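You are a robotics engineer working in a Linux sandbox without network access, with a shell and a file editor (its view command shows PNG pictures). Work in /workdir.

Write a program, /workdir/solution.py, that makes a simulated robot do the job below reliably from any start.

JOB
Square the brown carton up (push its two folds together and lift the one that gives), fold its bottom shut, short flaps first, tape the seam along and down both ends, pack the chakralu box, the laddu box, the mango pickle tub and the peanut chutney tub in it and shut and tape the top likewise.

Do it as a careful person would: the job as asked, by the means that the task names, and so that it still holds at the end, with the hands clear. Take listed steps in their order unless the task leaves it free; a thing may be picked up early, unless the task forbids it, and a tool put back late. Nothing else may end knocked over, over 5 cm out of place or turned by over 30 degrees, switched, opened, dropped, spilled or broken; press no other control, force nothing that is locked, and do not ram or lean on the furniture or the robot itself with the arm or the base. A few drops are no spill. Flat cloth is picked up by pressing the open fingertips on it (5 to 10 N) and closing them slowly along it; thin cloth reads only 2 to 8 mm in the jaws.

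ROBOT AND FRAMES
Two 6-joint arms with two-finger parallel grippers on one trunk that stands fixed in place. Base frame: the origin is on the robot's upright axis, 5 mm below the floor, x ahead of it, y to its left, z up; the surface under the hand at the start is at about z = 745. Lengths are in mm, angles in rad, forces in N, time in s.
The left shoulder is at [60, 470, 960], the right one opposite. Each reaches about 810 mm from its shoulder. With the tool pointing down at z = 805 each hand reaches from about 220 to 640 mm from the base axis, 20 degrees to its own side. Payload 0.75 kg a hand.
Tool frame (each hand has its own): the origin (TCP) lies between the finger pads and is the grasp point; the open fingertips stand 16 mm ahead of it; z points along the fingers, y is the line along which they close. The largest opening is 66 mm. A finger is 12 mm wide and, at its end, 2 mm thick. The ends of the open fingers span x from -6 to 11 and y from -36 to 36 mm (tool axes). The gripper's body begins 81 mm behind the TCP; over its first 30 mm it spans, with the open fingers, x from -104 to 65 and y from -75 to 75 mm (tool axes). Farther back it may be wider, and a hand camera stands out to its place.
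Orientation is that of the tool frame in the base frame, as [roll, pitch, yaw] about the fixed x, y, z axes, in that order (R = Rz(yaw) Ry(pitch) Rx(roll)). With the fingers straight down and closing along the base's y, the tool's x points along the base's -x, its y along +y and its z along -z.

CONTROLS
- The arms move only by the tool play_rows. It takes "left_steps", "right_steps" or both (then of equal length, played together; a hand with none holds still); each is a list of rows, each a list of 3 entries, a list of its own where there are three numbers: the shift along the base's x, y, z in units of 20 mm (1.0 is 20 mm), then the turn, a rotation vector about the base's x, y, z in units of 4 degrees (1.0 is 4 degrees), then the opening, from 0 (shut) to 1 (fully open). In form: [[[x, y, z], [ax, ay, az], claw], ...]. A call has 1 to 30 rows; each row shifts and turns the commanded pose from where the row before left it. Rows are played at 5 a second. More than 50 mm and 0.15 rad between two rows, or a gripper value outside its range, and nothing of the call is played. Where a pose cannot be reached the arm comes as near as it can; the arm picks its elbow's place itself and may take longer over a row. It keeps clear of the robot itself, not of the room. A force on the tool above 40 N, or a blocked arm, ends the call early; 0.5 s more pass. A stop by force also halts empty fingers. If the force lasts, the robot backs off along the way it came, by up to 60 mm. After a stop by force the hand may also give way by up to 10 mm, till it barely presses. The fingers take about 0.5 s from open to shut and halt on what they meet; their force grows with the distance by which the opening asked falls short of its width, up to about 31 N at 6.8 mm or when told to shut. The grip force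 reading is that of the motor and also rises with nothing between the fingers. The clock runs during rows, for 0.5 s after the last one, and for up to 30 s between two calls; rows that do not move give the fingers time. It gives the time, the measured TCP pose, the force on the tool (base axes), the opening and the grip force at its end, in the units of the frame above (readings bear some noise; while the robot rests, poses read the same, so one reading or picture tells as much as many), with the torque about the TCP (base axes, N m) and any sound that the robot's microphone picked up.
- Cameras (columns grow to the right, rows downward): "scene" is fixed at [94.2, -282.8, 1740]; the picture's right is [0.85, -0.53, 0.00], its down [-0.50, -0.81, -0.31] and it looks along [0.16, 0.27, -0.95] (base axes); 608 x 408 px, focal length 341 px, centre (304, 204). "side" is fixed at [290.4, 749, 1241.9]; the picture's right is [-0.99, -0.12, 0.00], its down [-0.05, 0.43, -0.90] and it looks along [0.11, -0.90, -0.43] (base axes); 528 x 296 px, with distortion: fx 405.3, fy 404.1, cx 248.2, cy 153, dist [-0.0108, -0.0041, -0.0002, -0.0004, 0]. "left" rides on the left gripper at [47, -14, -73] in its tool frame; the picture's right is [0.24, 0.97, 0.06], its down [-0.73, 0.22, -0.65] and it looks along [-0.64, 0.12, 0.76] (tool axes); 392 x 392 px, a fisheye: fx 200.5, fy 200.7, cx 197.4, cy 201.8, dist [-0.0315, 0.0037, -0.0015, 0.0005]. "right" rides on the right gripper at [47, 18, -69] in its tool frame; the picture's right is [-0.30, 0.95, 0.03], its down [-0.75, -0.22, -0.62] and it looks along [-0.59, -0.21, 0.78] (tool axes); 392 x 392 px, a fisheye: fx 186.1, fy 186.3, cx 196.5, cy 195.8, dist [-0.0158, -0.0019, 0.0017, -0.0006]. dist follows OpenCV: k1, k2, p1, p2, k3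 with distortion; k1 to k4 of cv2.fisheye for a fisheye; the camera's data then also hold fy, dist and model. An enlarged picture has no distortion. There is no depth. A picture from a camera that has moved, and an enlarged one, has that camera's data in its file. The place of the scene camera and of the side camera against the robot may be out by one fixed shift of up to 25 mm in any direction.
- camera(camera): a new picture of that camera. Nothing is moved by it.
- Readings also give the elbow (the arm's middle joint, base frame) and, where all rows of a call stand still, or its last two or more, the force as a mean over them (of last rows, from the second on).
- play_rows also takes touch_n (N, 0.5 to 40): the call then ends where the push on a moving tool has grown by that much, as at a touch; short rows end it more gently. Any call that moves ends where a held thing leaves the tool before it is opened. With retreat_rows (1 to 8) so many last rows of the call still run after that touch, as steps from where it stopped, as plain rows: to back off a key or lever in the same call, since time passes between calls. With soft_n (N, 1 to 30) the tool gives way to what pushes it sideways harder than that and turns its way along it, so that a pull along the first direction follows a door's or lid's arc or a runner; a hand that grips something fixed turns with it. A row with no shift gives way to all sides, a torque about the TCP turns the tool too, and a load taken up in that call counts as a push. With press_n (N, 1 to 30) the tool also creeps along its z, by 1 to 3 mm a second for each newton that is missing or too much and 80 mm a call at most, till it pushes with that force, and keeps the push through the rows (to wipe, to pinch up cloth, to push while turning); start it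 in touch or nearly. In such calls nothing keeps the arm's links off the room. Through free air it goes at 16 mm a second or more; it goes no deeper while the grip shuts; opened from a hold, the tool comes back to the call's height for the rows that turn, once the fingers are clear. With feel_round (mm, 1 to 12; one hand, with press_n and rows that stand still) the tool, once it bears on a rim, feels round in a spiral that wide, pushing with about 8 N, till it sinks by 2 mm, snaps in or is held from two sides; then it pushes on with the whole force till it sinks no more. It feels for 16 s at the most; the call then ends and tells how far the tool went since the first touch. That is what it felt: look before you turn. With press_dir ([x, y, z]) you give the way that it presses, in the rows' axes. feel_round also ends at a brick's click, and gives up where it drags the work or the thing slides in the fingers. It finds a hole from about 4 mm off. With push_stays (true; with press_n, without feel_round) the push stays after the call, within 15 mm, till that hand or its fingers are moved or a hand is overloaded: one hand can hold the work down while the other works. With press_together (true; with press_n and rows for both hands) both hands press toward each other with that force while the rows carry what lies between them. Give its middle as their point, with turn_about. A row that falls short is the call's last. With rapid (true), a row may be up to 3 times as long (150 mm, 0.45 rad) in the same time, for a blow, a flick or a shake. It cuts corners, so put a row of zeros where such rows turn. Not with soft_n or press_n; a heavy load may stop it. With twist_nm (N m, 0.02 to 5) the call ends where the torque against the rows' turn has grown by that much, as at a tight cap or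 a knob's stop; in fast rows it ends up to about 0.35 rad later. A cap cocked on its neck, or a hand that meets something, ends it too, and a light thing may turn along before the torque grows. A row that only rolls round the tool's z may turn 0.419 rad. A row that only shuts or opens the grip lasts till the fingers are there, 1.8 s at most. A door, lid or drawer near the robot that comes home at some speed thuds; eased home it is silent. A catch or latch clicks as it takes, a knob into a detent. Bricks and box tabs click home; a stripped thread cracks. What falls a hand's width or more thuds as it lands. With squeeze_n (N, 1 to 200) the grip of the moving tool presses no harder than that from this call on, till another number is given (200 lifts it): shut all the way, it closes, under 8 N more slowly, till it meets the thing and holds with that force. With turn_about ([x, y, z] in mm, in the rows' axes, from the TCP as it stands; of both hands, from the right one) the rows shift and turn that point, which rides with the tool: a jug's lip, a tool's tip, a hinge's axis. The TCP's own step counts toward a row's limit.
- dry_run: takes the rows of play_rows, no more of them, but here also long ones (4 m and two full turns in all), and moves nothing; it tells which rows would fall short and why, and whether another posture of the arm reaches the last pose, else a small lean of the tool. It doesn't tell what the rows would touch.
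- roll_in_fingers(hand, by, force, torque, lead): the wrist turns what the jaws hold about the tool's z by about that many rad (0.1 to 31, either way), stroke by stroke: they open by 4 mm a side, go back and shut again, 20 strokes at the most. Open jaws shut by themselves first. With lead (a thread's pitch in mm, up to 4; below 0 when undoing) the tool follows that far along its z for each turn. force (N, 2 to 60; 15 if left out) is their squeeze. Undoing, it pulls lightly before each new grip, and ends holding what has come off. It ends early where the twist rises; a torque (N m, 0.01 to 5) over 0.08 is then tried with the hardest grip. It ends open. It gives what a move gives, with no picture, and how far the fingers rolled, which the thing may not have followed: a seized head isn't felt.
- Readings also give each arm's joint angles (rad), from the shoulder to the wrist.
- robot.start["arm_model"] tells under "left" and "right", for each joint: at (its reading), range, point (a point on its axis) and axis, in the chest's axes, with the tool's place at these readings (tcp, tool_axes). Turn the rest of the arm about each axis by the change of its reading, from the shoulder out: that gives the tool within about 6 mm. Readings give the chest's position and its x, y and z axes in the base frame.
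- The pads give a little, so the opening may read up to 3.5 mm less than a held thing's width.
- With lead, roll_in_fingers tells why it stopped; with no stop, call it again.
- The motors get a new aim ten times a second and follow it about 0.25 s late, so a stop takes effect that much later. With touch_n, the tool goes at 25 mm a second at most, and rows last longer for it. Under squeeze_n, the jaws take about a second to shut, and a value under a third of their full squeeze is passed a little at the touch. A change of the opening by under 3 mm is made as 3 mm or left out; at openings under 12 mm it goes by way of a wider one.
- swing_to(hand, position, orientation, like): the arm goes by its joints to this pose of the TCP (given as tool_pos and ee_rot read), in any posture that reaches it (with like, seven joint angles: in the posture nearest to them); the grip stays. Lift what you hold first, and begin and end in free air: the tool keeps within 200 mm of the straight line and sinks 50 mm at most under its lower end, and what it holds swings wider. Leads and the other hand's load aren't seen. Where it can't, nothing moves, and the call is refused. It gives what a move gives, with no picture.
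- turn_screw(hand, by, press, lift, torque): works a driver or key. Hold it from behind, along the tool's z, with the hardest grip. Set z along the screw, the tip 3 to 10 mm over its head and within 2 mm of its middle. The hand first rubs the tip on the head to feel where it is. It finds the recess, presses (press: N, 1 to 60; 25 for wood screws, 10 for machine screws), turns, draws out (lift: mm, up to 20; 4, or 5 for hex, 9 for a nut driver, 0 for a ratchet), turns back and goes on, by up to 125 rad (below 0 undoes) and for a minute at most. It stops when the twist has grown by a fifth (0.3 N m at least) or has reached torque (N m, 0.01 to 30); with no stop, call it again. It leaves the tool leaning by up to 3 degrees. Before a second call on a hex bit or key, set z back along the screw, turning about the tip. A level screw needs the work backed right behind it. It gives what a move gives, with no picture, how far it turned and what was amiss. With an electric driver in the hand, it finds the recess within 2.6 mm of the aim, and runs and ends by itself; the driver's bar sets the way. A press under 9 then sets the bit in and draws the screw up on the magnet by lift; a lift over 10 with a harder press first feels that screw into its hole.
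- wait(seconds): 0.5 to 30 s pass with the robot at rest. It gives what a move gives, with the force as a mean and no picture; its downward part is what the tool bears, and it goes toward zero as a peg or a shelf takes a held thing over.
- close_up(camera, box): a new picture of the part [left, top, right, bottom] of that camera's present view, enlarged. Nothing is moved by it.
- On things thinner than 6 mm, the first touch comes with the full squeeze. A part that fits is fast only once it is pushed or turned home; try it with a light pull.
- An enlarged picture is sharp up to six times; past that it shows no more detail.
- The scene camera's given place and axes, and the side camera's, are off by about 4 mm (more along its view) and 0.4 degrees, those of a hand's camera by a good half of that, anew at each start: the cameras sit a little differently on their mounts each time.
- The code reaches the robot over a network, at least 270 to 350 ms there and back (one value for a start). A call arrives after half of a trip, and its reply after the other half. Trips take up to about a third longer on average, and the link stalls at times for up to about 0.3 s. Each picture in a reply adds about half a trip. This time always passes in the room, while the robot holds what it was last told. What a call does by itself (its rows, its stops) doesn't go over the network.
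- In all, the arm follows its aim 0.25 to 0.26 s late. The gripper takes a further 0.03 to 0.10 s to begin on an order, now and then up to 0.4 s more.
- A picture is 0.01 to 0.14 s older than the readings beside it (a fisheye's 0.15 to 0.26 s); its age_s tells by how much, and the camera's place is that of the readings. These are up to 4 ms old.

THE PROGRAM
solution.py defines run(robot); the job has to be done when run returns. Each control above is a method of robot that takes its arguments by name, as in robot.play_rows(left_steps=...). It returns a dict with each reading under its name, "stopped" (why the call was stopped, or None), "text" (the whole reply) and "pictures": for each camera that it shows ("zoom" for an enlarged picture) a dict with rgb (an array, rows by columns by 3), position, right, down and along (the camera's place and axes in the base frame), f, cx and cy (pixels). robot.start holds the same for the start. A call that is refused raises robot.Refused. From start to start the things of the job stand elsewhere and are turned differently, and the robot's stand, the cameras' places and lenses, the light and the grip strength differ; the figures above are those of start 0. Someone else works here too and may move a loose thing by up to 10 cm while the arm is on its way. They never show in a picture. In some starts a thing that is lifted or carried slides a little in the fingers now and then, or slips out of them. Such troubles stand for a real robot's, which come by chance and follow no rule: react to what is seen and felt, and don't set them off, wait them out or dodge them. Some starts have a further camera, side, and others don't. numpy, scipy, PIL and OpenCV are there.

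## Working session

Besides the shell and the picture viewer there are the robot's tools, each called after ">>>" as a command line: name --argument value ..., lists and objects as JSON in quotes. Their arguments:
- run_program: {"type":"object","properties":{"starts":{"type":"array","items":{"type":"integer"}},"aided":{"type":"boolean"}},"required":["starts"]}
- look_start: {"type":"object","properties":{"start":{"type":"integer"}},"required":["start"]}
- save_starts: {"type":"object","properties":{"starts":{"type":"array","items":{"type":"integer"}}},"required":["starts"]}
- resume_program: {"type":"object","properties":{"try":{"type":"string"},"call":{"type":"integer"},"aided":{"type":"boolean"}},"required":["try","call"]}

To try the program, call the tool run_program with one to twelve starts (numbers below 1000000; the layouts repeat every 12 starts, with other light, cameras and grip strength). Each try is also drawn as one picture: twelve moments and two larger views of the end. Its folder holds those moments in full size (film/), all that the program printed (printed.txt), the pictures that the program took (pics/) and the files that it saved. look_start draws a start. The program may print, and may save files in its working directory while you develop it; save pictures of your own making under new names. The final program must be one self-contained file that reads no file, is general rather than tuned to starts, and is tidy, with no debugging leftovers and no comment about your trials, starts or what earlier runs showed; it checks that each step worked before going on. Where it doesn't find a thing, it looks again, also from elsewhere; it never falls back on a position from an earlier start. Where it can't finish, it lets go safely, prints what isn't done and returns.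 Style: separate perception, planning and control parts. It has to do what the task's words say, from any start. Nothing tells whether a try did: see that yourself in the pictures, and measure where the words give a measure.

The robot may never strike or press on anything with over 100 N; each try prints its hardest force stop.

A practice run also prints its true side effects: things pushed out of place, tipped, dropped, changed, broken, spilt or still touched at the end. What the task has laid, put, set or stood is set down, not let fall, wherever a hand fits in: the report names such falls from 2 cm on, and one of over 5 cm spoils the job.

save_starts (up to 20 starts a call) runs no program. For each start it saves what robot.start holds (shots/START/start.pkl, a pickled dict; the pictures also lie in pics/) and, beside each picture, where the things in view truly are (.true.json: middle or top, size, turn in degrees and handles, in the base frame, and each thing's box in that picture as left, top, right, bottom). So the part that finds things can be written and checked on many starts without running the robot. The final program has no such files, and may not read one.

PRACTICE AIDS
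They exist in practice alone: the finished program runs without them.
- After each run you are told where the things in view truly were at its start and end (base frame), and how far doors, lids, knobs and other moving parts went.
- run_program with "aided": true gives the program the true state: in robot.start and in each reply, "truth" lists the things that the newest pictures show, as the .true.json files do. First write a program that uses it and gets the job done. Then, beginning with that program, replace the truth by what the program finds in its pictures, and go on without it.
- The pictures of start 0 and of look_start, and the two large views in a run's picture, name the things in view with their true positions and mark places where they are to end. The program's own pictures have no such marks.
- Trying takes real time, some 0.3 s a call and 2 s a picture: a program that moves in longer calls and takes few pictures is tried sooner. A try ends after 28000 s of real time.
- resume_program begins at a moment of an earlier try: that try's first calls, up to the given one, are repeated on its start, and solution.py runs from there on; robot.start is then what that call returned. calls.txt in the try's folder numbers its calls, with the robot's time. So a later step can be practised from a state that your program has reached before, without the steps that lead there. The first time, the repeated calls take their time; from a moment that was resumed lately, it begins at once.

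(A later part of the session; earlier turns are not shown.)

```bash
cd /workdir && cat s/d_eyes.py s/c_vision.py
```

```text
class Eyes:
    """Takes pictures, and keeps the room's things where these show them."""
    TILES = [vec(x, y, TABLE) for y in (-400, 0, 400) for x in (640, 330)]

    def __init__(self, robot, room):
        self.robot, self.room, self.offsets = robot, room, np.zeros(6)
        views = {camera: View(picture) for camera, picture in robot.start['pictures'].items() if camera != 'side'}
        table = np.array([(x, y, TABLE) for x in range(320, 640, 15) for y in range(-500, 450, 15)])
        self.scene, self.greys = views['scene'], {camera: view.grey(table) for camera, view in views.items()}

    def arms(self, laden=True):
        return np.vstack([hand.arm.balls(hand.joints, hand.width, hand.held.balls() + (0, 0, 0, 14) if laden and hand.held else ())[0]
                          for hand in self.room.hands])

    def overhead(self, points, margin):
        """An enlarged view of the scene camera that takes in the points and so many mm round them."""
        scene = nudged(self.scene, self.offsets)
        pixels, margins = scene.project(points), margin * scene.focal / scene.local(points)[:, 2:]
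        low = np.clip((pixels - margins).min(0), 0, scene.size - 40)
        box = np.r_[low, np.clip((pixels + margins).max(0), low + 40, scene.size)].round().astype(int).tolist()
        view = View(self.robot.close_up(camera='scene', box=box)['pictures']['zoom'], self.greys['scene'])
        return nudged(view, self.offsets).but(balls=self.arms())

    def around(self, things, margin=20):
        return self.overhead(np.vstack([thing.rim() for thing in things]), margin)

    def from_hand(self, hand):
        view, camera = View(self.robot.camera(camera=hand.name)['pictures'][hand.name], self.greys[hand.name]), hand.calibration.camera(hand.joints)
        return view.but(origin=camera.origin, axes=camera.axes, balls=self.arms())

    def screened(self, view, name):
        return view.but(screens=list(self.room.solids(name, 'table').values()))

    def locate(self, name, tries, reach, span, sure=0.55):
        """Seeks a thing so far from, and so much turned against, the guess of each (view, guess).
        Tells whether it was found, with so large a share of its outline."""
        best, surest = None, sure
        for view, guess in ((view, guess.but(colour=colour)) for view, guess in tries for colour in guess.shades or [guess.colour]):
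            view = self.screened(view, name)
            guess = search(view, guess.turnings(span), reach)
            values, ((found, sought),) = fit(lambda values: (guess.varied(values), [view]), guess.spread)
            thing = guess.varied(values)
            if found / (sought + 10) > surest and thing.is_told_by(view.edges(thing, thing.shape().marks(thing.grain), 2).marks):
                best, surest = thing, found / (sought + 10)
        if best:
            self.room.things[name] = best
        return best is not None

    def find(self, name, *guesses):
        """Looks for a thing where it is guessed to be, then farther round."""
        for reach, span in ((40, 12), (150, 180)):
            view = self.around(guesses, reach + 15)
            if self.locate(name, [(view, guess) for guess in guesses], reach, span):
                return True
        return False

    def scan(self, name, guesses, tiles):
        """Looks for a thing in each (middle, view) of the tiles."""
        tries = [(view, guess.moved((middle - guess.origin) * (1, 1, 0))) for middle, view in tiles for guess in guesses]
        return self.locate(name, tries, 260, 180)

    def tiles(self):
        return [(middle, self.overhead(middle[None], 300)) for middle in self.TILES]

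    def moved_things(self):
        """The names of the things that no longer seem to be where they were."""
        things = {name: thing for name, thing in self.room.things.items() if not isinstance(thing, Leaflet)}
        view, names = self.around(things.values()), []
        for name, thing in things.items():
            edges = self.screened(view, name).edges(thing, thing.shape().marks(thing.grain), 2)
            if len(edges.marks) < 0.6 * (edges.sought - 12):
                names.append(name)
        return names

    def flap_angles(self, *flaps):
        """For each of these flaps of the carton, the angle at which its free edges show best."""
        carton, angles = self.room.things['carton'], range(-12, 101, 2)
        view = self.around([carton], 40)
        light = np.log(cv2.GaussianBlur(view.rgb.sum(-1), (0, 0), 0.7) + 0.15)
        rough = np.clip(cv2.morphologyEx(light, cv2.MORPH_GRADIENT, np.ones((3, 3))) / 0.3, 0, 1)

        def shows(flap, angle):
            marks = [(flap, 0, u, 1, 0) for u in np.linspace(-1, 1, 31)] + [(flap, 1, u, r, 0) for u in (-1, 1) for r in np.linspace(-0.4, 0.9, 6)]
            shape = carton.folded(flap, angle).shape()
            points = shape.at(np.array(marks))
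            seen = view.sees(points) & (shape.hit(view.origin, points - view.origin) > 0.991)
            return view.sample(rough, view.project(points)[None])[0, seen].sum() / (seen.sum() + 6)

        return [max(angles, key=lambda angle: shows(flap, angle)) for flap in flaps]

    def taped(self, view, places):
        """Whether the view shows tape at all these places of the carton's middle line: it is more orange than the card beside it."""
        points = self.room.things['carton'].point(np.array(places) + np.multiply.outer((-10, 10, -45, 45), Y)[:, None])
        red, _, blue = np.moveaxis(view.sample(cv2.blur(view.rgb, (5, 5)), view.project(points)), -1, 0) + 1e-3
        orange = (red - blue) * red / blue
        seen = view.sees(points.reshape(-1, 3)).reshape(4, -1)
        if seen[:2].any(0).mean() < 0.6 or not seen[2:].any():
            raise Failed('the tape could not be seen')
        return bool((orange[:2][seen[:2]] > 1.5 * np.median(orange[2:][seen[2:]])).all())

    def held_gun(self, hand):
        """The gun as it now sits in the fingers, told in the tool's frame."""
        def seated(values):
            return nudged(BASE, values + (0, 0, 0, 0, pivot, 0)).outer(hand.held.but(colour=colour))

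        tool, view, best, surest = hand.tool, self.from_hand(hand).but(balls=self.arms(laden=False)), None, 0.3
        for pivot, colour in itertools.product((0, 8, -8, 16, -16, 26, -26, 38, -38), Gun.shades):
            values, ((found, sought),) = fit(lambda values: (tool.outer(seated(values)), [view]), (3, 1, 3, 0.5, 8, 1), (24, 12, 6, 3))
            if found / (sought + 1) > surest:
                best, surest = seated(values), found / (sought + 1)
            if surest > 0.6:
                break
        if best is None:
            raise Failed('the tape gun was not seen in the fingers')
        return best
# ==================================================================== perception

class View(Frame):
    """A picture, with its camera's place and lens, and with what is known to stand in its way."""
    HUES = {'brown': (30, 26, 0.2), 'warm': (14, 30, 0.44), 'pale warm': (14, 30, 0.22), 'red': (2, 20, 0.35),
            'blue': (222, 30, 0.25), 'green': (135, 45, 0.25), 'yellow': (49, 14, 0.42)}

    def __init__(self, picture, grey=1.0):
        left, _, right = np.linalg.svd(np.column_stack([picture['right'], picture['down'], picture['along']]))
        super().__init__(picture['position'], left @ right)
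        self.rgb = np.float32(picture['rgb'] / grey)
        self.size = vec(*self.rgb.shape[1::-1])
        self.focal, self.centre = vec(picture['f'], picture.get('fy', picture['f'])), vec(picture['cx'], picture['cy'])
        self.fisheye = np.r_[picture['dist'][::-1], 1.0] if picture.get('model') == 'fisheye' else None
        self.balls, self.screens, self.maps = np.zeros((0, 4)), [], {}

    def project(self, points):
        d = self.local(points)
        if self.fisheye is None:
            return d[..., :2] / np.maximum(d[..., 2:], 1e-3) * self.focal + self.centre
        angle = np.arctan2(np.hypot(d[..., :1], d[..., 1:2]), d[..., 2:])
        return unit(d[..., :2]) * angle * np.polyval(self.fisheye, angle ** 2) * self.focal + self.centre

    @staticmethod
    def sample(image, pixels):
        """The image's values at rows of pixels."""
        parts = np.array_split(np.float32(pixels - 0.5), 1 + len(pixels) // 30000)
        return np.concatenate([cv2.remap(image, part, None, cv2.INTER_LINEAR, borderMode=cv2.BORDER_REPLICATE) for part in parts])

    def sees(self, points):
        """Which of the points lie in the picture with nothing before them."""
        pixels, rays = self.project(points), points - self.origin
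        seen = ((pixels > 4) & (pixels < self.size - 4)).all(-1) & (unit(rays) @ self.axes[:, 2] > 0.55)
        centres = self.balls[:, :3] - self.origin
        along = np.clip(unit(rays) @ centres.T, 0, np.linalg.norm(rays, axis=-1, keepdims=True))
        off = (centres ** 2).sum(1) - along * (2 * unit(rays) @ centres.T - along)
        seen &= (off > (self.balls[:, 3] + 4) ** 2)[:, np.linalg.norm(centres, axis=1) > self.balls[:, 3] + 10].all(-1)
        for screen in self.screens:
            seen &= screen.hit(self.origin, rays) > 1
        return seen

    def grey(self, points):
        """The colour of the table: that of the bluer part of what is seen at these points."""
        colours = self.sample(self.rgb, self.project(points[None, self.sees(points)]))[0] + 1
        warmth = colours[:, 0] / colours[:, 2]
        return np.median(colours[warmth <= np.percentile(warmth, 40)], axis=0)

    def likeness(self, colour):
        """How surely each pixel has the colour, from 0 to 1."""
        if colour not in self.maps:
            hue, saturation, value = cv2.split(cv2.cvtColor(cv2.GaussianBlur(self.rgb, (0, 0), 0.8), cv2.COLOR_RGB2HSV))
            saturation = saturation * value / (value + 0.05)
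            if colour == 'white':
                like = np.clip((value - 1.1) / 0.4, 0, 1) * np.clip((0.3 - saturation) / 0.1, 0, 1)
            else:
                middle, span, least = self.HUES[colour]
                like = np.clip((span - np.abs(wrap(hue - middle))) / 8 + 0.5, 0, 1) * np.clip((saturation - least) / 0.16 + 0.5, 0, 1)
            self.maps[colour] = cv2.morphologyEx(np.float32(like), cv2.MORPH_CLOSE, np.ones((5, 5)))
        return self.maps[colour]

    def outline(self, shape, marks):
        """Those of the marks that stand against the background, their places and the way out of the shape at each."""
        number, axis = marks[:, :2].astype(int).T
        points = shape.at(marks)
        out = unit(np.cross(points - self.origin, shape.axes[number, :, axis]))
        out *= np.sign(((points - shape.centres[number]) * out).sum(1))[:, None]
        for gap in (0.1, 3, 8):
            free = np.isinf(shape.hit(self.origin, points + out * gap - self.origin))
            marks, points, out = marks[free], points[free], out[free]
        return marks, points, out

    def edges(self, thing, marks, radius):
        """Seeks the thing's outline within so many pixels of where it should be."""
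        shape = thing.shape()
        marks, points, out = self.outline(shape, marks)
        seen = self.sees(points)
        marks, points, out = marks[seen], points[seen], out[seen]
        pixels = self.project(points)
        if not seen.any():
            return Edges(marks, pixels, pixels, 0)
        along = unit(self.project(points + shape.axes[marks[:, 0].astype(int), :, marks[:, 1].astype(int)]) - pixels)
        across = along[:, ::-1] * (-1, 1)
        across *= np.sign(((self.project(points + out) - pixels) * across).sum(1))[:, None]

        def profile(image, steps):
            line = pixels[:, None] + across[:, None] * steps[:, None]
            return sum(self.sample(image, line + k * along[:, None]) for k in (-1, 0, 1)) / 3

        steps = np.arange(-radius - 3.0, radius + 3.1)
        like = profile(self.likeness(thing.colour), steps)
        fall = sum(like[:, 3 - k:len(steps) - 3 - k] - like[:, 3 + k:len(steps) - 3 + k] for k in (1, 2, 3)) / 3
        pixels = pixels + across * steps[3 + fall.argmax(1), None]
        for _ in range(2):
            colours = profile(self.rgb, np.linspace(-3, 3, 13))
            tint = colours - colours.mean(-1, keepdims=True)
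            tint -= tint[:, -2:].mean(1, keepdims=True)
            inside = tint[:, :2].mean(1, keepdims=True)
            share = np.clip((tint * inside).sum(-1) / ((inside ** 2).sum(-1) + 1e-6), 0, 1)
            pixels = pixels + across * np.clip((share.mean(1, keepdims=True) - 0.5) * 6.5, -1, 1)
        found = fall.max(1) > 0.35
        return Edges(marks[found], pixels[found], across[found], len(found))

    def misfit(self, shape, edges):
        """How many pixels the shape's outline lies outside each edge that was found for it."""
        return ((self.project(shape.at(edges.marks)) - edges.pixels) * edges.across).sum(1)


Edges = collections.namedtuple('Edges', 'marks pixels across sought')


def search(view, guesses, reach):
    """Slides each of the guesses so far about the table, and gives the one with the most contrast along its outline."""
    like, grain = view.likeness(guesses[0].colour), guesses[0].grain
    count = int(reach / grain)
    grid = np.mgrid[-count:count + 1, -count:count + 1, :1].reshape(3, -1).T * grain
    grid = grid[np.linalg.norm(grid, axis=1) <= reach]
    for screen in view.screens:
        grid = grid[(screen.distance(guesses[0].origin + grid) > 10) | ~grid.any(1)]
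    best = -1.0, None
    for guess in guesses:
        shape = guess.shape()
        _, points, out = view.outline(shape, shape.marks(2.5 * grain))
        inside, outside = points - 0.9 * grain * out, points + 0.9 * grain * out
        shifts = grid
        for stride, keep in ((1 + len(points) // 14, 400), (1, 1)):
            within, without = (view.sample(like, view.project(shifts[:, None] + ring[::stride])) for ring in (inside, outside))
            contrast = (within * (1.2 - without)).mean(1)
            shifts = shifts[np.argsort(-contrast)[:keep]]
        if contrast.max() > best[0]:
            best = contrast.max(), guess.moved(shifts[0])
    return best[1]


def fit(build, spread, radii=(8, 4, 3)):
    """Finds the numbers for which build gives a thing and views of it that agree; spread is how large each may well be.
    Gives the numbers and, for each view, how many marks of the outline were found in their place and how many were sought."""
    spread, x = np.asarray(spread, float), np.zeros(len(spread))
    thing, views = build(x)
    marks = thing.shape().marks(thing.grain)
    for radius in radii:
        edges = [view.edges(thing, marks, radius) for view in views]

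        def misfits(values):
            trial, seen_from = build(values * spread)
            shape = trial.shape()
            return [view.misfit(shape, found) for view, found in zip(seen_from, edges)]

        def residuals(values):
            misfit = np.concatenate(misfits(values)) * 5 / radius
            return np.r_[np.sign(misfit) * np.sqrt(np.log1p(misfit ** 2)), values]

        x = least_squares(residuals, x, method='lm', ftol=1e-4, max_nfev=12 * (len(x) + 1)).x
        thing, views = build(x * spread)
    return x * spread, np.array([((np.abs(misfit) < 2).sum(), found.sought) for misfit, found in zip(misfits(x), edges)])


class Calibration:
    """How an arm and its camera truly stand against what is read: offsets of the joints, of the base and of the camera."""
    SPREAD = (0.4, 0.5, 0.5, 1.5, 1.5, 3.5) + (3, 3, 3, 0.25, 0.25) + (3, 3, 3, 0.25, 0.25, 0.25)

    def __init__(self, side, mount, values=(0,) * len(SPREAD)):
        self.mount, self.lens = mount, nudged(mount, values[11:])
        self.arm = Arm(side, values[:6], values[6:9], values[9:11])

    def camera(self, joints):
        return self.arm.tool(joints).outer(self.lens)


def nudged(frame, values):
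    """The frame, shifted by the first three of the values and turned by the others."""
    return frame.but(origin=frame.origin + values[:3], axes=from_rotvec(np.radians(values[3:])) @ frame.axes)


def seen_from(view, camera):
    """A hand's view, with the camera and the fingers before it put elsewhere."""
    balls = np.column_stack([camera.point(view.local(view.balls[:, :3])), view.balls[:, 3]])
    return view.but(origin=camera.origin, axes=camera.axes, balls=balls)


def calibrate(carton, scene, shots):
    """From views of the flat carton: its place, the scene camera's offsets and each arm's calibration.
    The shots are a list of (joint readings, view) for each calibration that is to be made."""
    spreads = [[15, 15, 15, 3], [15] * 3 + [0.4] * 3] + [Calibration.SPREAD] * len(shots)

    def unpack(x):
        place, offsets, *values = np.split(x, np.cumsum([len(spread) for spread in spreads[:-1]]))
        return carton.moved(place[:3], place[3]), offsets, [Calibration(old.arm.side, old.mount, own) for old, own in zip(shots, values)]

    def build(x):
        thing, offsets, arms = unpack(x)
        return thing, [nudged(scene, offsets)] + [seen_from(view, arm.camera(joints))
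                                                  for arm, own in zip(arms, shots.values()) for joints, view in own]

    x, counts = fit(build, np.concatenate(spreads), radii=(35, 22, 12, 6, 3))
    return unpack(x), counts
```

```bash
cd /workdir && sed -n '14,80p' runs/097_start71/log.txt | cut -c1-220
```

```text
#138   see mango [ 536.1 -263.3  762.5] -57.5 | err [5.1 0.7 1.5] 0.0 tilt 0 [68, 68] r260
#139   see mango [ 535.8 -263.1  762.5] -57.5 | err [4.8 0.9 1.5] 0.0 tilt 0 [68, 68] r40
#139   see peanut [ 355.1 -311.8  762.7] -57.5 | err [5.1 1.2 1.7] -0.0 tilt 0 [64, 64] r260
#140   see peanut [ 355.  -311.6  762.6] -57.5 | err [5.  1.4 1.6] -0.0 tilt 0 [64, 64] r40
#140 == square the carton up t 267.3 wall 275 cpu 26
#143  at ['over', 'reach', 'lift'] r  0.19
#145   see mango [ 536.5 -263.2  762.6] -57.5 | err [5.5 0.8 1.6] 0.0 tilt 0 [68, 68] r20
#146      over r [ 0.3 -0.  -0.2] F5 w66
#148   see mango [ 536.3 -263.   762.6] -57.5 | err [5.3 1.  1.6] 0.0 tilt 0 [66, 66] r20
#149      reach r [ 0.2  0.6 -0.8] F5 w66
#152      lift r [-0.2  0.5  0.9] F9 w53
#153      carry r [2.3 0.3 2.9] F4 w53
#156      leave r [ 2.2 -0.9  0.3] F7 w66
#159   see mango [ 616.9 -308.5  762.5] -57.3 | err [4.9 0.5 1.5] 0.0 tilt 0 [66, 66] r40
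#163  at ['lower', 'hover', 'level'] l  0.35 r  0.33
#164      lower l [ 0.4 -0.8 -1.4] F7 w0 r [-1.  -1.8 -1.1] F8 w0 | c [460. -23. 748.] -79 90 tip -0 sk 2 [0, 0, 0, 0]
#171      feel l [-0.4 -0.1 -6.3] F24 r [ 0.   0.  -3.7] F22
#172      hover l [ 1.6 -1.1 -0.3] F13 w0 r [-0.4 -1.5 -1.3] F11 w0 | c [460. -23. 748.] -79 90 tip -0 sk 2 [0, 0, 0, 0]
#173      level l [-1.2 -0.6 -1.3] F12 w0 r [-0.6  0.1 -0.5] F11 w0 | c [460. -23. 748.] -79 90 tip -0 sk 2 [0, 0, 0, 0]
#186      feel l [  6.7 -10.8  -0.8] F21 r [ 0.9  5.3 -0.8] F14
#187      squeeze l [2.5 5.9 4.3] F28 w0 r [1.5 1.6 3.9] F23 w0 | c [465. -28. 755.] -80 90 tip -1 sk 7 [0, 0, 0, 0]
#188      lift l [3.5 3.4 3.3] F15 w0 r [-2.2  1.7  8.4] F9 w0 | c [463. -20. 794.] -79 90 tip -1 sk 40 [0, 0, 0, 0]
#189      raise l [-0.5  1.7 -1.5] F12 w0 r [ 4.1 -0.4  1.3] F15 w0 | c [462. -21. 820.] -79 90 tip 0 sk 84 [0, 0, 0, 0]
#190      hold r [-0.6  2.1 15.4] F21 w0 | c [461. -18. 821.] -78 90 tip -0 sk 86 [0, 0, 0, 0]
#191      give way l [0.  1.5 1.2] F11 w0 | c [461. -17. 820.] -78 90 tip 0 sk 87 [0, 0, 0, 0]
#193      bend r [3.8 0.3 1.8] F20 w0 | c [439. 146. 801.] -86 90 tip 0 sk 48 [0, 0, 0, 0]
#196      leave r [ 1.6 -0.4 -0. ] F6 w0 | c [439. 144. 799.] -86 90 tip 0 sk 46 [0, 0, 0, 0]
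#198   see carton NOT FOUND [29, 202] r40
#199   see carton [440.3 107.8 821.7] 4.0 roll 90 skew 85 [150, 238] r150
#199 == fold the bottom's short flaps t 425.1 wall 377 cpu 32
#199 !! Trying to fold the bottom's short flaps: the right hand has no room or reach for clasping.
#204   see carton NOT FOUND [112, 238] r40
#205   see carton [440.3 107.7 821.7] 3.9 roll 90 skew 85 [148, 238] r150
#206    moved_things ['chakralu box', 'laddu box']
#207   see chakralu box NOT FOUND [9, 66] r40
#208   see chakralu [583.9 333.8 763. ] -27.1 | err [6.9 0.8 1. ] -0.1 tilt 0 [92, 92] r150
#209   see laddu box NOT FOUND [25, 84] r40
#210   see laddu [442.6 337.2 761.9] 4.3 | err [6.6 1.2 1.9] 0.3 tilt 0 [63, 84] r150
#210 !! Trying to fold the bottom's short flaps: the right hand has no room or reach for clasping.
#215   see carton NOT FOUND [112, 238] r40
#216   see carton [440.3 107.6 821.7] 4.0 roll 90 skew 85 [147, 238] r150
#217 !! Trying to fold the bottom's short flaps: the right hand has no room or reach for clasping.
#222   see carton NOT FOUND [112, 239] r40
#223   see carton [440.3 107.7 821.7] 4.0 roll 90 skew 85 [148, 238] r150
#224 !! Trying to fold the bottom's short flaps: the right hand has no room or reach for clasping.
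#229   see carton NOT FOUND [112, 239] r40
#230   see carton [440.3 107.7 821.7] 3.9 roll 90 skew 85 [147, 237] r150
#231 !! Trying to fold the bottom's short flaps: the right hand has no room or reach for clasping.
#236   see carton NOT FOUND [113, 238] r40
#237   see carton [440.3 107.7 821.7] 4.0 roll 90 skew 85 [147, 237] r150
#238 !! Trying to fold the bottom's short flaps: the right hand has no room or reach for clasping.
#243   see carton NOT FOUND [111, 239] r40
#244   see carton [440.3 107.6 821.7] 4.0 roll 90 skew 85 [147, 237] r150
#245 !! Trying to fold the bottom's short flaps: the right hand has no room or reach for clasping.
#250   see carton NOT FOUND [111, 238] r40
#251   see carton [440.3 107.6 821.7] 3.9 roll 90 skew 85 [147, 237] r150
#252 !! Trying to fold the bottom's short flaps: the right hand has no room or reach for clasping.
#252 == let go t 478.8 wall 425 cpu 42
#256 !! Not done: fold the bottom's short flaps; fold the bottom's far flap; fold the bottom's near flap; tape the bottom; turn the carton over; pack the chakralu box; pack the laddu box; pack the mango pickle tub; pack 
#256 == end t 485.6 wall 427
```

```bash
cd /workdir && cat s/f_strokes.py | sed -n 1,75p; for s in 60 61 62 63 64 65 67 68 69 70 71; do echo "--$s"; grep -E ' (squeeze|raise|hold r|bend) |  lift l.*r ' runs/097_start$s/log.txt | head -5 | cut -c1-150; done
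```

```text
# A stroke is a function that gives named phases of poses. The hand travels freely to the first pose, and straight from there on.

def fingertips(place, pointing, closing, grip=0.0):
    """The pose that has the middle of the fingertips at this place."""
    axes = tool_axes(pointing, closing)
    return Pose(place - axes @ Pose.TIP, axes, grip)


def squaring(end, skew, v, drift, rise, sign):
    """Told from the middle of the wall that lies on the table. At end 1 the fingertips push into the fold that gives and lift it,
    at end -1 they hold against the other fold. The carton is bent well past square, as it springs back."""
    def tip(u, z, force=(0, 0, 0), lean=30):
        if end < 0:
            pose = fingertips((u, v, z), (sin(lean), 0, -cos(lean)), sign * X)
        else:  # across the fold, as the fingertips' thin side would be pinched in it
            pose = fingertips((u - 1.7 + 8.5 * cos(lean), v, z + 0.25 - 8.5 * sin(lean)), (-sin(lean), 0, -cos(lean)), -Y)
        return pose.but(push=(Pose.TIP, force @ pose.axes))

    def fold(t, down=0):
        late, force = np.interp(t, [30, 80], [0, 1]), end * X * np.interp(t, [8, 20, 50, 80], [14, 9, 3.5, 0])
        if end < 0:
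            return tip(drift * late - 111.5, 2, force, 30 + 7 * late)
        return tip(drift * late + 111.5 + WIDTH * cos(t), WIDTH * sin(t) + 2 - down, force, np.interp(t, [100, 135], [30, 18]))

    u, z = (-111.5, 3.2) if end < 0 else (111.5 + WIDTH * cos(skew), WIDTH * sin(skew) + 0.8 + rise)
    out = -128 if end < 0 else 274
    phases = {'ready': [tip(out, 70)], 'lower': [tip(out, 10 + 2 * end)], 'hover': [tip(out, z + 14)], 'level': [tip(u + 14 * end, z), tip(u + 6 * end, z)],
              'squeeze': [tip(u, z, force * end * X) for force in (2, 4, 6)] + [fold(skew + 2)] * 4,
              'lift': [fold(max(t, skew)) for t in range(10, 36, 5)], 'raise': [fold(max(t, skew)) for t in range(40, 86, 5)]}
    if end < 0:
        return {**phases, 'give way': [tip(drift - 135, 30, lean=37), tip(drift - 160, 100, lean=37)]}
    return {**phases, 'hold': [fold(85, 14)], 'bend': [fold(t, np.interp(t, [95, 115, 138], [14, 6, 4])) for t in range(90, 139, 4)],
            'leave': [fold(t, -3) for t in range(135, 89, -5)] + [fold(86, -40)]}


def moving_carton(carton, goal, roll, lift):
    """The stages of the carton's way to the goal, on which it is lifted so far and rolled so far about its length."""
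    table, lying, stages = carton.solid().lowest(), rot(UP, -carton.yaw) @ carton.axes, [carton]
    for t in np.linspace(0, 1, 3 + abs(roll) // 10):
        axes = rot(UP, carton.yaw + wrap(goal.yaw - carton.yaw) * t * t) @ rot(X, roll * t) @ lying
        stages.append(carton.but(origin=carton.origin + (goal.origin - carton.origin) * min(1.0, 2 * t), axes=axes).rested(table + lift))
    return stages + [stages[-1].rested(table)]


def clasping(stages, end, height, pair, lean, away):
    """Open fingertips press on a short wall and go with the carton through the stages. They grip only when nearly head-on."""
    spot = np.clip(stages[0].axes[2] + stages[-1].axes[2], -1, 1)[1:] * (34, height - 18 * abs(sin(pair)))

    def pose(carton, gap):
        length, closing = carton.axes[:, 0], carton.axes @ vec(0, cos(pair), sin(pair))
        across = np.cross(closing, length)
        axes = tool_axes(across * np.clip((away * np.cross(UP, length) - lean * UP) @ across, -lean, lean) - end * length, closing)
        corner = vec(np.clip(-30 * end * axes[:, 0] @ length, -6, 6), 0, 16)
        return Pose(carton.point((end * (END + gap), *spot)) - axes @ corner, axes, 1.0)

    return {'ready': [pose(stages[0], 22)], 'press': [pose(stages[0], -10)], 'carry': [pose(stage, -10) for stage in stages[1:]],
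            'leave': [pose(stages[-1], 20)]}


def beside_flap(which, angle, radius, off):
    """The distance from the carton's middle, and the height, of a point so far up a flap and so far off its outer side."""
    reach, height = (END, SHORT_HINGE) if which in (LEFT, RIGHT) else (SIDE, LONG_HINGE)
    return reach - CARD / 2 - radius * sin(angle) + off * cos(angle), height + radius * cos(angle) + off * sin(angle)


def folding_a_short_flap(end, sign, sway):
    def pose(angle, off):
        u, z = beside_flap(RIGHT, angle, np.interp(angle, [0, 135], [38, 33]), 3.8 + off)
        lean = np.interp(angle, [0, 135], [42, 20])
        return fingertips((end * u, 0, z), (-end * sin(lean), sway, -cos(lean)), (sign, 0, 0))

    return {'ready': [pose(0, 16)], 'fold': [pose(angle, -4 * (angle > 100)) for angle in np.linspace(0, 135, 13)],
            'leave': [pose(angle, 0) for angle in (120, 105, 90, 60)] + [pose(60, 25)]}


--60
#176      squeeze l [1.1 3.6 4.2] F28 w0 r [-0.2  3.5  2.7] F26 w0 | c [360. -88. 758.] -93 90 tip -1 sk 6 [0, 0, 0, 0]
#177      lift l [0.7 1.5 3.1] F17 w0 r [-2.5  2.2  4.8] F10 w0 | c [361. -80. 796.] -92 90 tip -1 sk 38 [0, 0, 0, 0]
#178      raise l [-2.8  1.3 -1.7] F13 w0 r [1.8 0.8 1.2] F10 w0 | c [361. -80. 823.] -92 90 tip -0 sk 84 [0, 0, 0, 0]
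#179      hold r [-3.5  1.2 15.3] F30 w0 | c [361. -76. 824.] -92 90 tip -0 sk 86 [0, 0, 0, 0]
#182      bend r [-0.1  2.7  7.5] F14 w0 | c [367.  -8. 801.] -92 90 tip 0 sk 135 [0, 0, 0, 0]
--61
#169      squeeze l [-3.7  1.6  1.5] F26 w0 r [-4.4  5.5  2.4] F25 w0 | c [402.  -2. 747.] -103 90 tip -0 sk 5 [0, 0, 0, 0]
#170      lift l [-0.6  0.8  0.8] F16 w0 r [-5.3  4.6  7.7] F9 w0 | c [402.   3. 787.] -103 90 tip 0 sk 39 [0, 0, 0, 0]
#171      raise l [-5.4  0.7 -1.4] F13 w0 r [0.6 2.7 1.3] F12 w0 | c [402.   3. 814.] -103 90 tip -0 sk 84 [0, 0, 0, 0]
#172      hold r [-5.2  3.1 15.7] F21 w0 | c [402.   6. 815.] -103 90 tip -0 sk 86 [0, 0, 0, 0]
#175      bend r [-1.7  4.8 10.9] F16 w0 | c [420.  69. 792.] -103 90 tip 0 sk 135 [0, 0, 0, 0]
--62
#174      squeeze l [2.  2.4 3.2] F25 w0 r [0.9 4.9 4.4] F23 w0 | c [450. -16. 754.] -82 90 tip -1 sk 6 [0, 0, 0, 0]
#175      lift l [1.9 2.4 4.2] F17 w0 r [-4.   2.9  8.9] F10 w0 | c [450.  -7. 795.] -81 90 tip -1 sk 41 [0, 0, 0, 0]
#176      raise l [-2.2  0.5 -1.2] F13 w0 r [2.2 1.1 0.9] F14 w0 | c [448.  -8. 819.] -81 90 tip -0 sk 84 [0, 0, 0, 0]
#177      hold r [-3.1  3.4 14.9] F18 w0 | c [447.  -5. 819.] -81 90 tip -0 sk 86 [0, 0, 0, 0]
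#180      bend r [-0.4  3.7 10.3] F21 w0 | c [440.  61. 797.] -81 90 tip 0 sk 135 [0, 0, 0, 0]
--63
#219      squeeze l [-2.2  8.5 10.8] F25 w0 r [-3.3  5.8  2.8] F24 w0 | c [ 388. -156.  754.] -111 90 tip -3 sk 8 [0, 0, 0, 0]
#220      lift l [-0.   1.8  1.4] F8 w0 r [-3.4  5.7  5.1] F9 w0 | c [ 390. -145.  788.] -110 90 tip -1 sk 38 [0, 0, 0, 0]
#221      raise l [ 0.9 -0.5 -1.9] F6 w0 r [-0.7  2.2  1.9] F11 w0 | c [405. -94. 817.] -110 90 tip -0 sk 87 [0, 0, 0, 0]
#222      hold r [-6.   2.2 15.9] F23 w0 | c [406. -91. 817.] -111 90 tip -0 sk 88 [0, 0, 0, 0]
#226      bend r [-3.8  2.6 11.7] F16 w0 | c [431. -29. 794.] -110 90 tip -0 sk 135 [0, 0, 0, 0]
--64
#166      squeeze l [6.6 4.2 5.5] F28 w0 r [5.2 5.1 5.1] F26 w0 | c [416. -29. 752.] -73 90 tip -1 sk 7 [0, -1, 0, 0]
#167      lift l [4.8 3.3 4.4] F17 w0 r [-0.4  3.3  7.8] F10 w0 | c [413. -19. 791.] -73 90 tip -1 sk 40 [0, -1, 0, 0]
#168      raise l [-0.8 -0.8 -1.2] F10 w0 r [4.2 1.6 1.1] F14 w0 | c [409. -19. 817.] -72 90 tip 0 sk 84 [0, -1, 0, 0]
#169      hold r [-0.9  3.1 15.2] F19 w0 | c [408. -16. 817.] -72 90 tip -0 sk 86 [0, -1, 0, 0]
#172      bend r [ 1.1  4.9 12.1] F21 w0 | c [393.  47. 795.] -72 90 tip -0 sk 135 [0, -1, 0, 0]
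--65
#171      squeeze l [3.5 3.4 4.7] F28 w0 r [2.2 3.4 7.6] F24 w0 | c [481.   4. 753.] -81 90 tip -1 sk 8 [0, 0, 0, 0]
#172      lift l [3.9 2.5 2.1] F18 w0 r [-3.   2.5 10. ] F8 w0 | c [481.  14. 791.] -80 90 tip -0 sk 41 [0, 0, 0, 0]
#173      raise l [-0.8  0.1 -1.4] F13 w0 r [ 3.5 -0.3  1.3] F13 w0 | c [478.  13. 816.] -80 90 tip -0 sk 84 [0, 0, 0, 0]
#174      hold r [-1.5  0.8 15.2] F20 w0 | c [478.  15. 817.] -80 90 tip -0 sk 86 [0, 0, 0, 0]
#177      bend r [ 2.2  2.1 11.8] F18 w0 | c [470.  78. 794.] -80 90 tip 0 sk 135 [0, 0, 0, 0]
--67
#177      squeeze l [3.4 5.8 3.9] F29 w0 r [2.9 2.5 0.5] F28 w0 | c [352.   0. 749.] -84 90 tip -1 sk 5 [0, -1, 0, 0]
#178      lift l [1.  3.8 1.2] F18 w0 r [-1.7  3.2  5.1] F11 w0 | c [351.  11. 788.] -84 90 tip -0 sk 38 [0, -1, 0, 0]
#179      raise l [-1.6  0.3 -1.4] F13 w0 r [3.2 0.  1.1] F13 w0 | c [348.  10. 817.] -83 90 tip 0 sk 84 [0, -1, 0, 0]
#180      hold r [-2.9  1.1 15.4] F28 w0 | c [349.  14. 817.] -84 90 tip 0 sk 87 [0, -1, 0, 0]
#183      bend r [3.2 0.5 7.5] F19 w0 | c [343.  79. 795.] -84 90 tip -0 sk 135 [0, -1, 0, 0]
--68
#169      squeeze l [1.  6.3 2.8] F25 w0 r [0.2 5.5 4.7] F27 w0 | c [406. -36. 743.] -88 90 tip -0 sk 6 [0, 0, 0, 0]
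#170      lift l [2.  3.7 2.1] F16 w0 r [-3.1  3.1  8.2] F11 w0 | c [407. -28. 783.] -87 90 tip -0 sk 40 [0, 0, 0, 0]
#171      raise l [-2.1  1.4 -1.6] F14 w0 r [1.  1.3 1.3] F13 w0 | c [405. -28. 810.] -86 90 tip -0 sk 85 [0, 0, 0, 0]
#172      hold r [-3.4  3.1 15.5] F21 w0 | c [406. -25. 809.] -87 90 tip -0 sk 87 [0, 0, 0, 0]
#175      bend r [-0.9  3.5 11.4] F19 w0 | c [405.  40. 787.] -86 90 tip 0 sk 135 [0, 0, 0, 0]
--69
#171      squeeze l [1.1 2.5 2.6] F26 w0 r [0.1 4.  1.1] F30 w0 | c [343. -18. 746.] -89 90 tip -0 sk 5 [0, -1, 0, 0]
#172      lift l [1.8 0.7 1.9] F16 w0 r [-3.2  2.8  7.8] F9 w0 | c [343. -10. 787.] -88 90 tip -0 sk 39 [0, -1, 0, 0]
#173      raise l [-2.6 -2.7 -1.1] F11 w0 r [0.9 1.6 1.2] F12 w0 | c [339.  -9. 813.] -88 90 tip 0 sk 85 [0, -1, 0, 0]
#174      hold r [-3.3  1.7 15.5] F29 w0 | c [340.  -7. 814.] -88 90 tip 0 sk 86 [0, -1, 0, 0]
#177      bend r [-0.9  3.2  8.5] F17 w0 | c [340.  61. 792.] -88 90 tip 0 sk 135 [0, -1, 0, 0]
--70
#176      squeeze l [3.8 3.2 6.4] F27 w0 r [2.1 1.9 4.8] F23 w0 | c [446. -84. 752.] -82 90 tip -1 sk 7 [0, 0, 0, 0]
#177      lift l [3.  0.4 4.2] F17 w0 r [-1.3  0.7  7. ] F8 w0 | c [445. -74. 790.] -81 90 tip -1 sk 39 [0, 0, 0, 0]
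#178      raise l [-1.3  0.5 -1.6] F14 w0 r [5.9 0.6 0.6] F11 w0 | c [445. -75. 816.] -81 90 tip -0 sk 83 [0, 0, 0, 0]
#179      hold r [-1.4  2.3 14.7] F22 w0 | c [445. -71. 816.] -81 90 tip 0 sk 86 [0, 0, 0, 0]
#182      bend r [1.6 2.1 8.5] F15 w0 | c [437.  -4. 794.] -81 90 tip -0 sk 135 [0, 0, 0, 0]
--71
#187      squeeze l [2.5 5.9 4.3] F28 w0 r [1.5 1.6 3.9] F23 w0 | c [465. -28. 755.] -80 90 tip -1 sk 7 [0, 0, 0, 0]
#188      lift l [3.5 3.4 3.3] F15 w0 r [-2.2  1.7  8.4] F9 w0 | c [463. -20. 794.] -79 90 tip -1 sk 40 [0, 0, 0, 0]
#189      raise l [-0.5  1.7 -1.5] F12 w0 r [ 4.1 -0.4  1.3] F15 w0 | c [462. -21. 820.] -79 90 tip 0 sk 84 [0, 0, 0, 0]
#190      hold r [-0.6  2.1 15.4] F21 w0 | c [461. -18. 821.] -78 90 tip -0 sk 86 [0, 0, 0, 0]
#193      bend r [3.8 0.3 1.8] F20 w0 | c [439. 146. 801.] -86 90 tip 0 sk 48 [0, 0, 0, 0]
```

```bash
cd /workdir && cat s/g_control.py
```

```text
# ======================================================================= control

class Hand:
    """One arm with its gripper: what is read of it, what it aims at, and the pose that the robot was last told."""
    FRICTION = np.radians([0.17, 0.48, 0.42, 0.16, 0.29, 0.18])
    FRICTION_PER_NM = np.radians([0.0, 0.093, 0.0, 0.1, 0.0, 0.0])
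    SAG_PER_NM = np.radians([0.0, 0.175, 0.125, 0.52, 0.25, 0.9])
    GIVE_PER_NM = np.radians([0.45, 0.55, 0.42, 1.7, 0.9, 3.0])

    def __init__(self, name, side, start):
        self.name, self.side, self.nominal = name, side, Arm(side)
        self.read(start)
        camera = View(start['pictures'][name])
        self.calibration = Calibration(side, self.reading.inner(Frame(camera.origin, camera.axes)))
        self.aim, self.grip, self.held, self.weight = self.joints, min(1.0, self.width / OPENING), None, 0.0
        self.told, self.slack, self.bias = self.reading, np.zeros(6), np.zeros(6)

    def read(self, reply):
        self.reading = Frame(reply[self.name + '_tool_pos'], Rotation.from_euler('xyz', reply[self.name + '_ee_rot']).as_matrix())
        self.width, self.force = reply[self.name + '_gripper_width'], vec(*reply[self.name + '_ft_force'])
        coarse = np.delete(reply[self.name + '_joint angles'], 2)
        fine = self.nominal.posture(self.reading, coarse)
        self.joints = fine if fine is not None and np.abs(fine - coarse).max() < 0.01 else coarse

    @property
    def arm(self):
        return self.calibration.arm

    @property
    def tool(self):
        return self.arm.tool(self.joints)

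    @property
    def goal(self):
        tool = self.arm.tool(self.aim)
        return Pose(tool.origin, tool.axes, self.grip)

    @property
    def has_lost_hold(self):
        return not self.held.fills(self.width)

    def balls(self, postures=None):
        postures = self.joints if postures is None else postures
        return self.arm.balls(postures, self.width, self.held.balls()) if self.held else self.arm.balls(postures, self.grip * OPENING)

    def solve(self, pose, near):
        q = self.arm.posture(pose, near)
        return None if q is None or self.arm.margin(q) < 0.03 else q

    def reach(self, pose, near):
        q = self.solve(pose, near)
        if q is None:
            raise Failed(f'a pose is out of reach of the {self.name} hand')
        return q

    def braced(self, pose, near):
        """The pose to aim at, so that the soft arm stands at the given one while its push acts."""
        q = pose.push and self.solve(pose, near)
        if q is None:
            return pose
        tool = self.arm.tool(q - self.GIVE_PER_NM * self.arm.torques(q, pose.point(pose.push[0]), pose.axes @ pose.push[1]))
        return Pose(tool.origin, tool.axes, pose.grip)

    def command(self, q):
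        """Aims at a posture. What the robot is to be told makes up for the joints' sag and friction."""
        self.slack = np.clip(self.slack + (q - self.aim) / math.radians(0.12), -1, 1)
        self.aim, own = q, self.arm.own_torques(q)
        load = self.arm.torques(q, self.goal.point(self.held.point(self.held.MASS)), -UP * self.weight) if self.held else 0.0
        friction = self.FRICTION + self.FRICTION_PER_NM * np.abs(own + load)
        self.told = self.nominal.tool(q + friction * self.slack - self.SAG_PER_NM * own - self.GIVE_PER_NM * load - self.bias)


class Rig:
    """Moves the two arms."""
    PARKED = np.radians([-30, -50, 140, 0, 80, 0])
    ROWS, BENT = 30, 0.05

    def __init__(self, robot):
        self.robot, self.heard = robot, ''
        self.hands = [Hand('left', 1, robot.start), Hand('right', -1, robot.start)]
        self.room = Room(self.hands)

    def call(self, control, moving, **arguments):
        """Makes one call and takes its readings. Fails if the moving hands were stopped."""
        try:
            reply = getattr(self.robot, control)(**arguments)
        except self.robot.Refused as refusal:
            reply = dict(self.robot.wait(seconds=0.5), stopped=str(refusal))
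        self.heard += reply.get('heard') or ''
        for hand in self.hands:
            hand.read(reply)
        if reply['stopped'] or 'out of reach' in reply['text'] or any(np.abs(hand.joints - hand.aim).max() > 0.6 for hand in moving):
            for hand in moving:
                hand.told, hand.aim = hand.reading, hand.joints
            raise Failed(reply['stopped'] or 'an arm did not get where it was sent')

    def wait(self, seconds=0.5):
        self.call('wait', [], seconds=seconds)

    def play(self, paths, **options):
        """Plays a list of (posture, grip) for each hand, five a second."""
        count, rows = max(map(len, paths.values())), {hand: [] for hand in paths}
        size = math.ceil(count / math.ceil(count / (self.ROWS - 4)))
        for k in range(count):
            before = {hand: hand.told for hand in paths}
            for hand, path in paths.items():
                q, hand.grip = path[min(k, len(path) - 1)]
                hand.command(q)
            parts = max(before[hand].strides(hand.told, 48, 8.3) for hand in paths)
            for hand in paths:
                shift, turn = hand.told.origin - before[hand].origin, np.degrees(rotvec(hand.told.axes @ before[hand].axes.T))
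                rows[hand] += [[(shift / 20 / parts).tolist(), (turn / 4 / parts).tolist(), float(hand.grip)]] * parts
            if len(rows[hand]) >= size or k == count - 1:
                self.call('play_rows', paths, **{hand.name + '_steps': rows[hand] for hand in paths}, **options)
                rows = {hand: [] for hand in paths}

    def trace(self, poses, speed, turn=30):
        """Takes each hand straight through its list of poses, all in step, at up to so many mm and degrees a second."""
        paths, last = {hand: [(hand.aim, hand.grip)] for hand in poses}, {hand: hand.goal for hand in poses}
        for k in range(max(map(len, poses.values()))):
            ends = {hand: hand.braced(own[min(k, len(own) - 1)], paths[hand][-1][0]) for hand, own in poses.items()}
            strides = max(last[hand].strides(end, speed / 5, turn / 5) for hand, end in ends.items())
            for hand, path in paths.items():
                for pose in last[hand].towards(ends[hand], strides):
                    path.append((hand.reach(pose, path[-1][0]), pose.grip))
            last = ends
        self.play({hand: path[1:] for hand, path in paths.items()})

    def perform(self, ways, phase, speed, turn=30):
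        self.trace({way.hand: way.poses(phase) for way in ways if phase in way.phases}, speed, turn)

    def arrive(self, ways, phase, speed, within):
        """Performs a phase in free air, and again with a corrected aim till the tools end within so many mm of their poses."""
        starts = {way: way.hand.goal for way in ways}
        self.perform(ways, phase, speed)
        for _ in range(2):
            ways = [way for way in ways if math.dist(way.hand.tool.origin, way.hand.goal.origin) > within]
            for way in ways:
                way.hand.bias = way.hand.bias + np.clip(way.hand.joints - way.hand.aim, -0.03, 0.03)
            if ways:
                self.trace({way.hand: [starts[way]] * 2 + way.poses(phase) for way in ways}, speed)

    def feel(self, steps):
        """Moves each hand on by its step, again and again, till something holds it back."""
        def lag_and_push(hand):
            return np.array([hand.goal.origin - hand.tool.origin, -hand.force]) @ unit(steps[hand])

        free = {hand: lag_and_push(hand) for hand in steps}
        for _ in range(15):
            for hand in free:  # aimed directly, since over such short steps the joints' friction does not change sides
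                hand.aim = hand.reach(hand.goal.moved(steps[hand]), hand.aim)
            self.play({hand: [(hand.aim, hand.grip)] for hand in free})
            free = {hand: free[hand] for hand in free if (lag_and_push(hand) < free[hand] + (4.5, 11)).all()}
            if not free:
                break

    def jaws(self, hand, grip, **options):
        self.play({hand: [(hand.aim, grip)] * 3}, **options)

    def swing(self, hand, q):
        """Goes by the joints, as is needed to pass a straight wrist. It also sets the robot's own commanded pose anew."""
        hand.command(q)
        position, orientation = hand.told.origin.tolist(), Rotation.from_matrix(hand.told.axes).as_euler('xyz').tolist()
        self.call('swing_to', [hand], hand=hand.name, position=position, orientation=orientation, like=np.insert(q, 2, 0).tolist())

    def travel(self, hand, goal, grip=None):
        """Takes one arm to a posture by a free way. Its jaws are set while it is parked."""
        if grip not in (None, hand.grip):
            self.park(hand)
            hand.grip = grip
        if np.abs(hand.aim - goal).max() < 1e-6:
            return
        hand.bias, corners, path = np.zeros(6), np.array([hand.aim] + self.room.route(hand, goal)), []
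        for leg in [corners] if hand.held else map(np.array, zip(corners, corners[1:])):
            marks = np.r_[0, np.degrees(np.abs(np.diff(leg, axis=0)) * vec(1.8, 1.8, 1.4, 1, 1, 1)).max(1).cumsum()]
            strides = math.ceil(marks[-1] / (4 if hand.held else 6))
            shares = np.cumsum([0.3, 0.65] + [1] * strides + [0.65, 0.3] if hand.held else [1] * strides + [0.5])
            path += list(np.transpose([np.interp(shares / shares[-1] * marks[-1], marks, joint) for joint in leg.T]))
        rows = []
        for q in path:
            if q[4] * (rows[-1][0] if rows else hand.aim)[4] < 0:
                before, after = (np.r_[q[:4], math.copysign(self.BENT, side * q[4]), q[5]] for side in (-1, 1))
                self.play({hand: rows + [(before, hand.grip)]})
                self.swing(hand, after)
                rows = []
            rows.append((np.r_[q[:4], math.copysign(max(abs(q[4]), self.BENT), q[4]), q[5]], hand.grip))
        self.play({hand: rows})

    def park(self, *hands):
        """Takes the arms out of the scene camera's view."""
        for hand in hands or sorted(self.hands, key=lambda hand: -hand.tool.origin[2]):
            self.travel(hand, self.PARKED)

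    def back_off(self, hand):
        self.play({hand: [(q, hand.grip) for q in self.room.escape(hand)]})
        self.swing(hand, hand.aim)
```

```bash
cd /workdir && ls runs/097_start71/ runs/097_start71/film | head -40; sed -n '186,200p' runs/097_start71/calls.txt | cut -c1-260; cat tc.py | head -40; cat s/z_dev.py | head -80
```

```text
runs/097_start71/:
calls.pkl
calls.txt
film
film.png
log.txt
pics
printed.txt
solution.py
state_0.pkl
state_128.pkl
state_140.pkl
state_199.pkl
state_252.pkl

runs/097_start71/film:
00_0s.png
01_24s.png
02_49s.png
03_73s.png
04_103s.png
05_132s.png
06_158s.png
07_201s.png
08_251s.png
09_322s.png
10_401s.png
11_486s.png
186 381.2 s play_rows
187 384.9 s play_rows
188 388.2 s play_rows
189 392.1 s play_rows
190 393.3 s play_rows
191 395.5 s play_rows
192 401.0 s play_rows
193 407.1 s play_rows
194 409.9 s wait
195 414.7 s play_rows
196 419.2 s play_rows
197 425.1 s play_rows
198 425.4 s close_up
199 426.7 s close_up
200 432.1 s play_rows
# tc.py A B [RUN] : per call joints + true carton
from nl import *
a,b=int(sys.argv[1]),int(sys.argv[2]); run=glob.glob(f'runs/{sys.argv[3]}*')[0] if len(sys.argv)>3 else lastrun(); last={}
for n,name,kw,r in calls(run):
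    if a<=n<=b and 'left_tool_pos' in r:
        T={t['name'].replace('brown carton ',''):t for t in r.get('truth') or []}; c=true_carton(T); out=[]
        for h in('left','right'):
            q=np.degrees(np.delete(r[h+'_joint angles'],2)).round().astype(int)
            if h not in last or np.abs(q-last[h]).max()>0: out+=[h[0],len(kw.get(h+'_steps',[])),q.tolist(),np.round(r[h+'_tool_pos']).astype(int).tolist(),'F%.0f'%np.linalg.norm(r[h+'_ft_force']),'w%.0f'%r[h+'_gripper_width']]
            last[h]=q
        print(n,name[:5],*out,*(['| c',c.origin.round().astype(int).tolist(),round(c.yaw),c.roll,'sk',round(c.skew)] if c else []),r.get('heard') or '')
import pickle as _pk, io as _io, time as _time, traceback as _tb, base64 as _b64, types as _ty
np.set_printoptions(precision=1, suppress=True, linewidth=200)
_LOG = open('log.txt', 'w'); STATE = None; STOP = None; D = {}
def log(*a):
    print('#%d' % D['spy'].n, *a, file=_LOG); _LOG.flush()
PANELS = [f'{s} bottom flap' for s in ('front', 'right', 'back', 'left')] + ['brown carton', 'right wall', 'back wall', 'left wall'] + [f'{s} top flap' for s in ('front', 'right', 'back', 'left')]
class Spy:
    def __init__(self, robot):
        self._r = robot; self.start = robot.start; self.Refused = robot.Refused; self.n = 0; self.T = {}; self.last = robot.start
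        self.f = open('calls.pkl', 'wb'); self.dump('start', {}, robot.start)
    def dump(self, name, kw, r):
        d = {k: v for k, v in r.items() if k != 'pictures'}
        d['pictures'] = {c: {a: b for a, b in p.items() if a != 'rgb'} for c, p in r.get('pictures', {}).items()}
        _pk.dump((self.n, name, kw, d), self.f); self.f.flush()
        if r.get('truth'): self.T = {t['name'].replace('brown carton ', ''): t for t in r['truth']}
        if 't' in r: self.last = r
    def __getattr__(self, name):
        fn = getattr(self._r, name)
        def call(**kw):
            self.n += 1
            try: r = fn(**kw)
            except self.Refused as e: log('REFUSED', name, e); raise
            self.dump(name, kw, r)
            extra = [l for l in r['text'].split('\n') if not l.startswith(('left_', 'right_', 'chest', 't:', 'taken', 'stops so far')) and 'joints allow' not in l and 'of its own' not in l]
            if extra: log(name, ' | '.join(extra))
            return r
        return call
def true_thing(name, like):
    T = D['spy'].T
    if name == 'carton':
        S = ('front', 'right', 'back', 'left'); sk = [T[k]['now'] for k in ('left wall', 'right wall') if k in T] + [180 - T[k]['now'] for k in ('back wall',) if k in T]
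        k = [i for i, n in enumerate(PANELS) if n in T]
        if not sk or len(k) < 4: return None
        c = Carton((0, 0, 0), np.eye(3), sk[0]); c.flaps = np.array([[T.get(f'{s} {e} flap', {}).get('now', -1) for s in S] for e in ('bottom', 'top')], float)
        P = c.shape().centres[k]; Q = np.array([T[PANELS[i]]['centre'] for i in k], float)
        F = Rotation.align_vectors(Q - Q.mean(0), P - P.mean(0))[0].as_matrix(); c = c.but(origin=Q.mean(0) - F @ P.mean(0), axes=F)
        t = c if F[:, 2] @ like.axes[:, 2] > -0.3 else c.flipped()
    else:
        t = T.get(name.replace('tape gun', 'red tape gun'))
        if t is None: return None
        t = Frame(t['centre'], rot(UP, t['yaw'])).but(tilt=t.get('tilt', 0))
    return t.moved(*D.get('conv', (0, 0)))
def tell(name, c):
    t = true_thing(name, c); out = [name.split()[0], c.origin, '%.1f' % c.yaw]
    if name == 'carton': out += ['roll', c.roll, 'skew %.0f' % c.skew]
    if t is not None:
        out += ['| err', c.origin - t.origin, '%.1f' % wrap(c.yaw - t.yaw, c.period or 1e-9)]
        out += ['roll', t.roll, 'tip %.0f' % math.degrees(math.asin(t.axes[2, 0])), 'skew %.0f' % t.skew, t.flaps.round().astype(int).tolist()] if name == 'carton' else ['tilt', t.tilt]
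    return out
def hook(cls, name):
    def deco(fn):
        old = getattr(cls, name); new = lambda *a, **k: fn(old, *a, **k); new.__name__ = name; setattr(cls, name, new)
    return deco
_fit = fit
def fit(*a, **k):
    r = _fit(*a, **k); D.setdefault('fits', []).append(r[1].sum(0).tolist()); D['x'] = r[0]; return r
@hook(Eyes, 'locate')
def _(old, e, name, tries, reach, span, **k):
    D['fits'] = []; ok = old(e, name, tries, reach, span, **k); best = max(D['fits'], key=lambda f: f[0] / (f[1] + 10), default=None)
    log('  see', *(tell(name, e.room.things[name]) if ok else [name, 'NOT FOUND']), best, 'r%d' % reach); return ok
for _n in ('flap_angles', 'moved_things', 'taped'):
    @hook(Eyes, _n)
    def _(old, e, *a):
        r = old(e, *a)
        if r != []: log('  ', old.__name__, r)
        return r
def true_gun(guess):
    g = D['spy'].T['red tape gun']; gc = np.array(g['centre']); h = np.array(g['handles'][0])
    def res(x):
        A = from_rotvec(x) @ guess
        cands = [math.degrees(math.atan2(A[1, k], A[0, k])) for k in (0, 1)]
        yaw = min(((c - g['yaw'] + 90) % 180 - 90 for c in cands), key=abs) if abs(A[2, 0]) > 0.7 else (cands[0] - g['yaw'] + 90) % 180 - 90
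        return np.r_[gc + A @ vec(-93.7, -17.7, 0) - h, 0.02 * yaw, np.degrees(np.arccos(A[2, 2])) - g.get('tilt', 0), 3 * x]
    return Gun(gc, from_rotvec(least_squares(res, np.zeros(3)).x) @ guess).moved(*D.get('conv', (0, 0)))
@hook(Eyes, 'held_gun')
def _(old, e, hand):
    D['fits'] = []
    try: r = old(e, hand)
    finally: log('  held gun', D['x'], D['fits'])
    g = hand.tool.outer(r)
```

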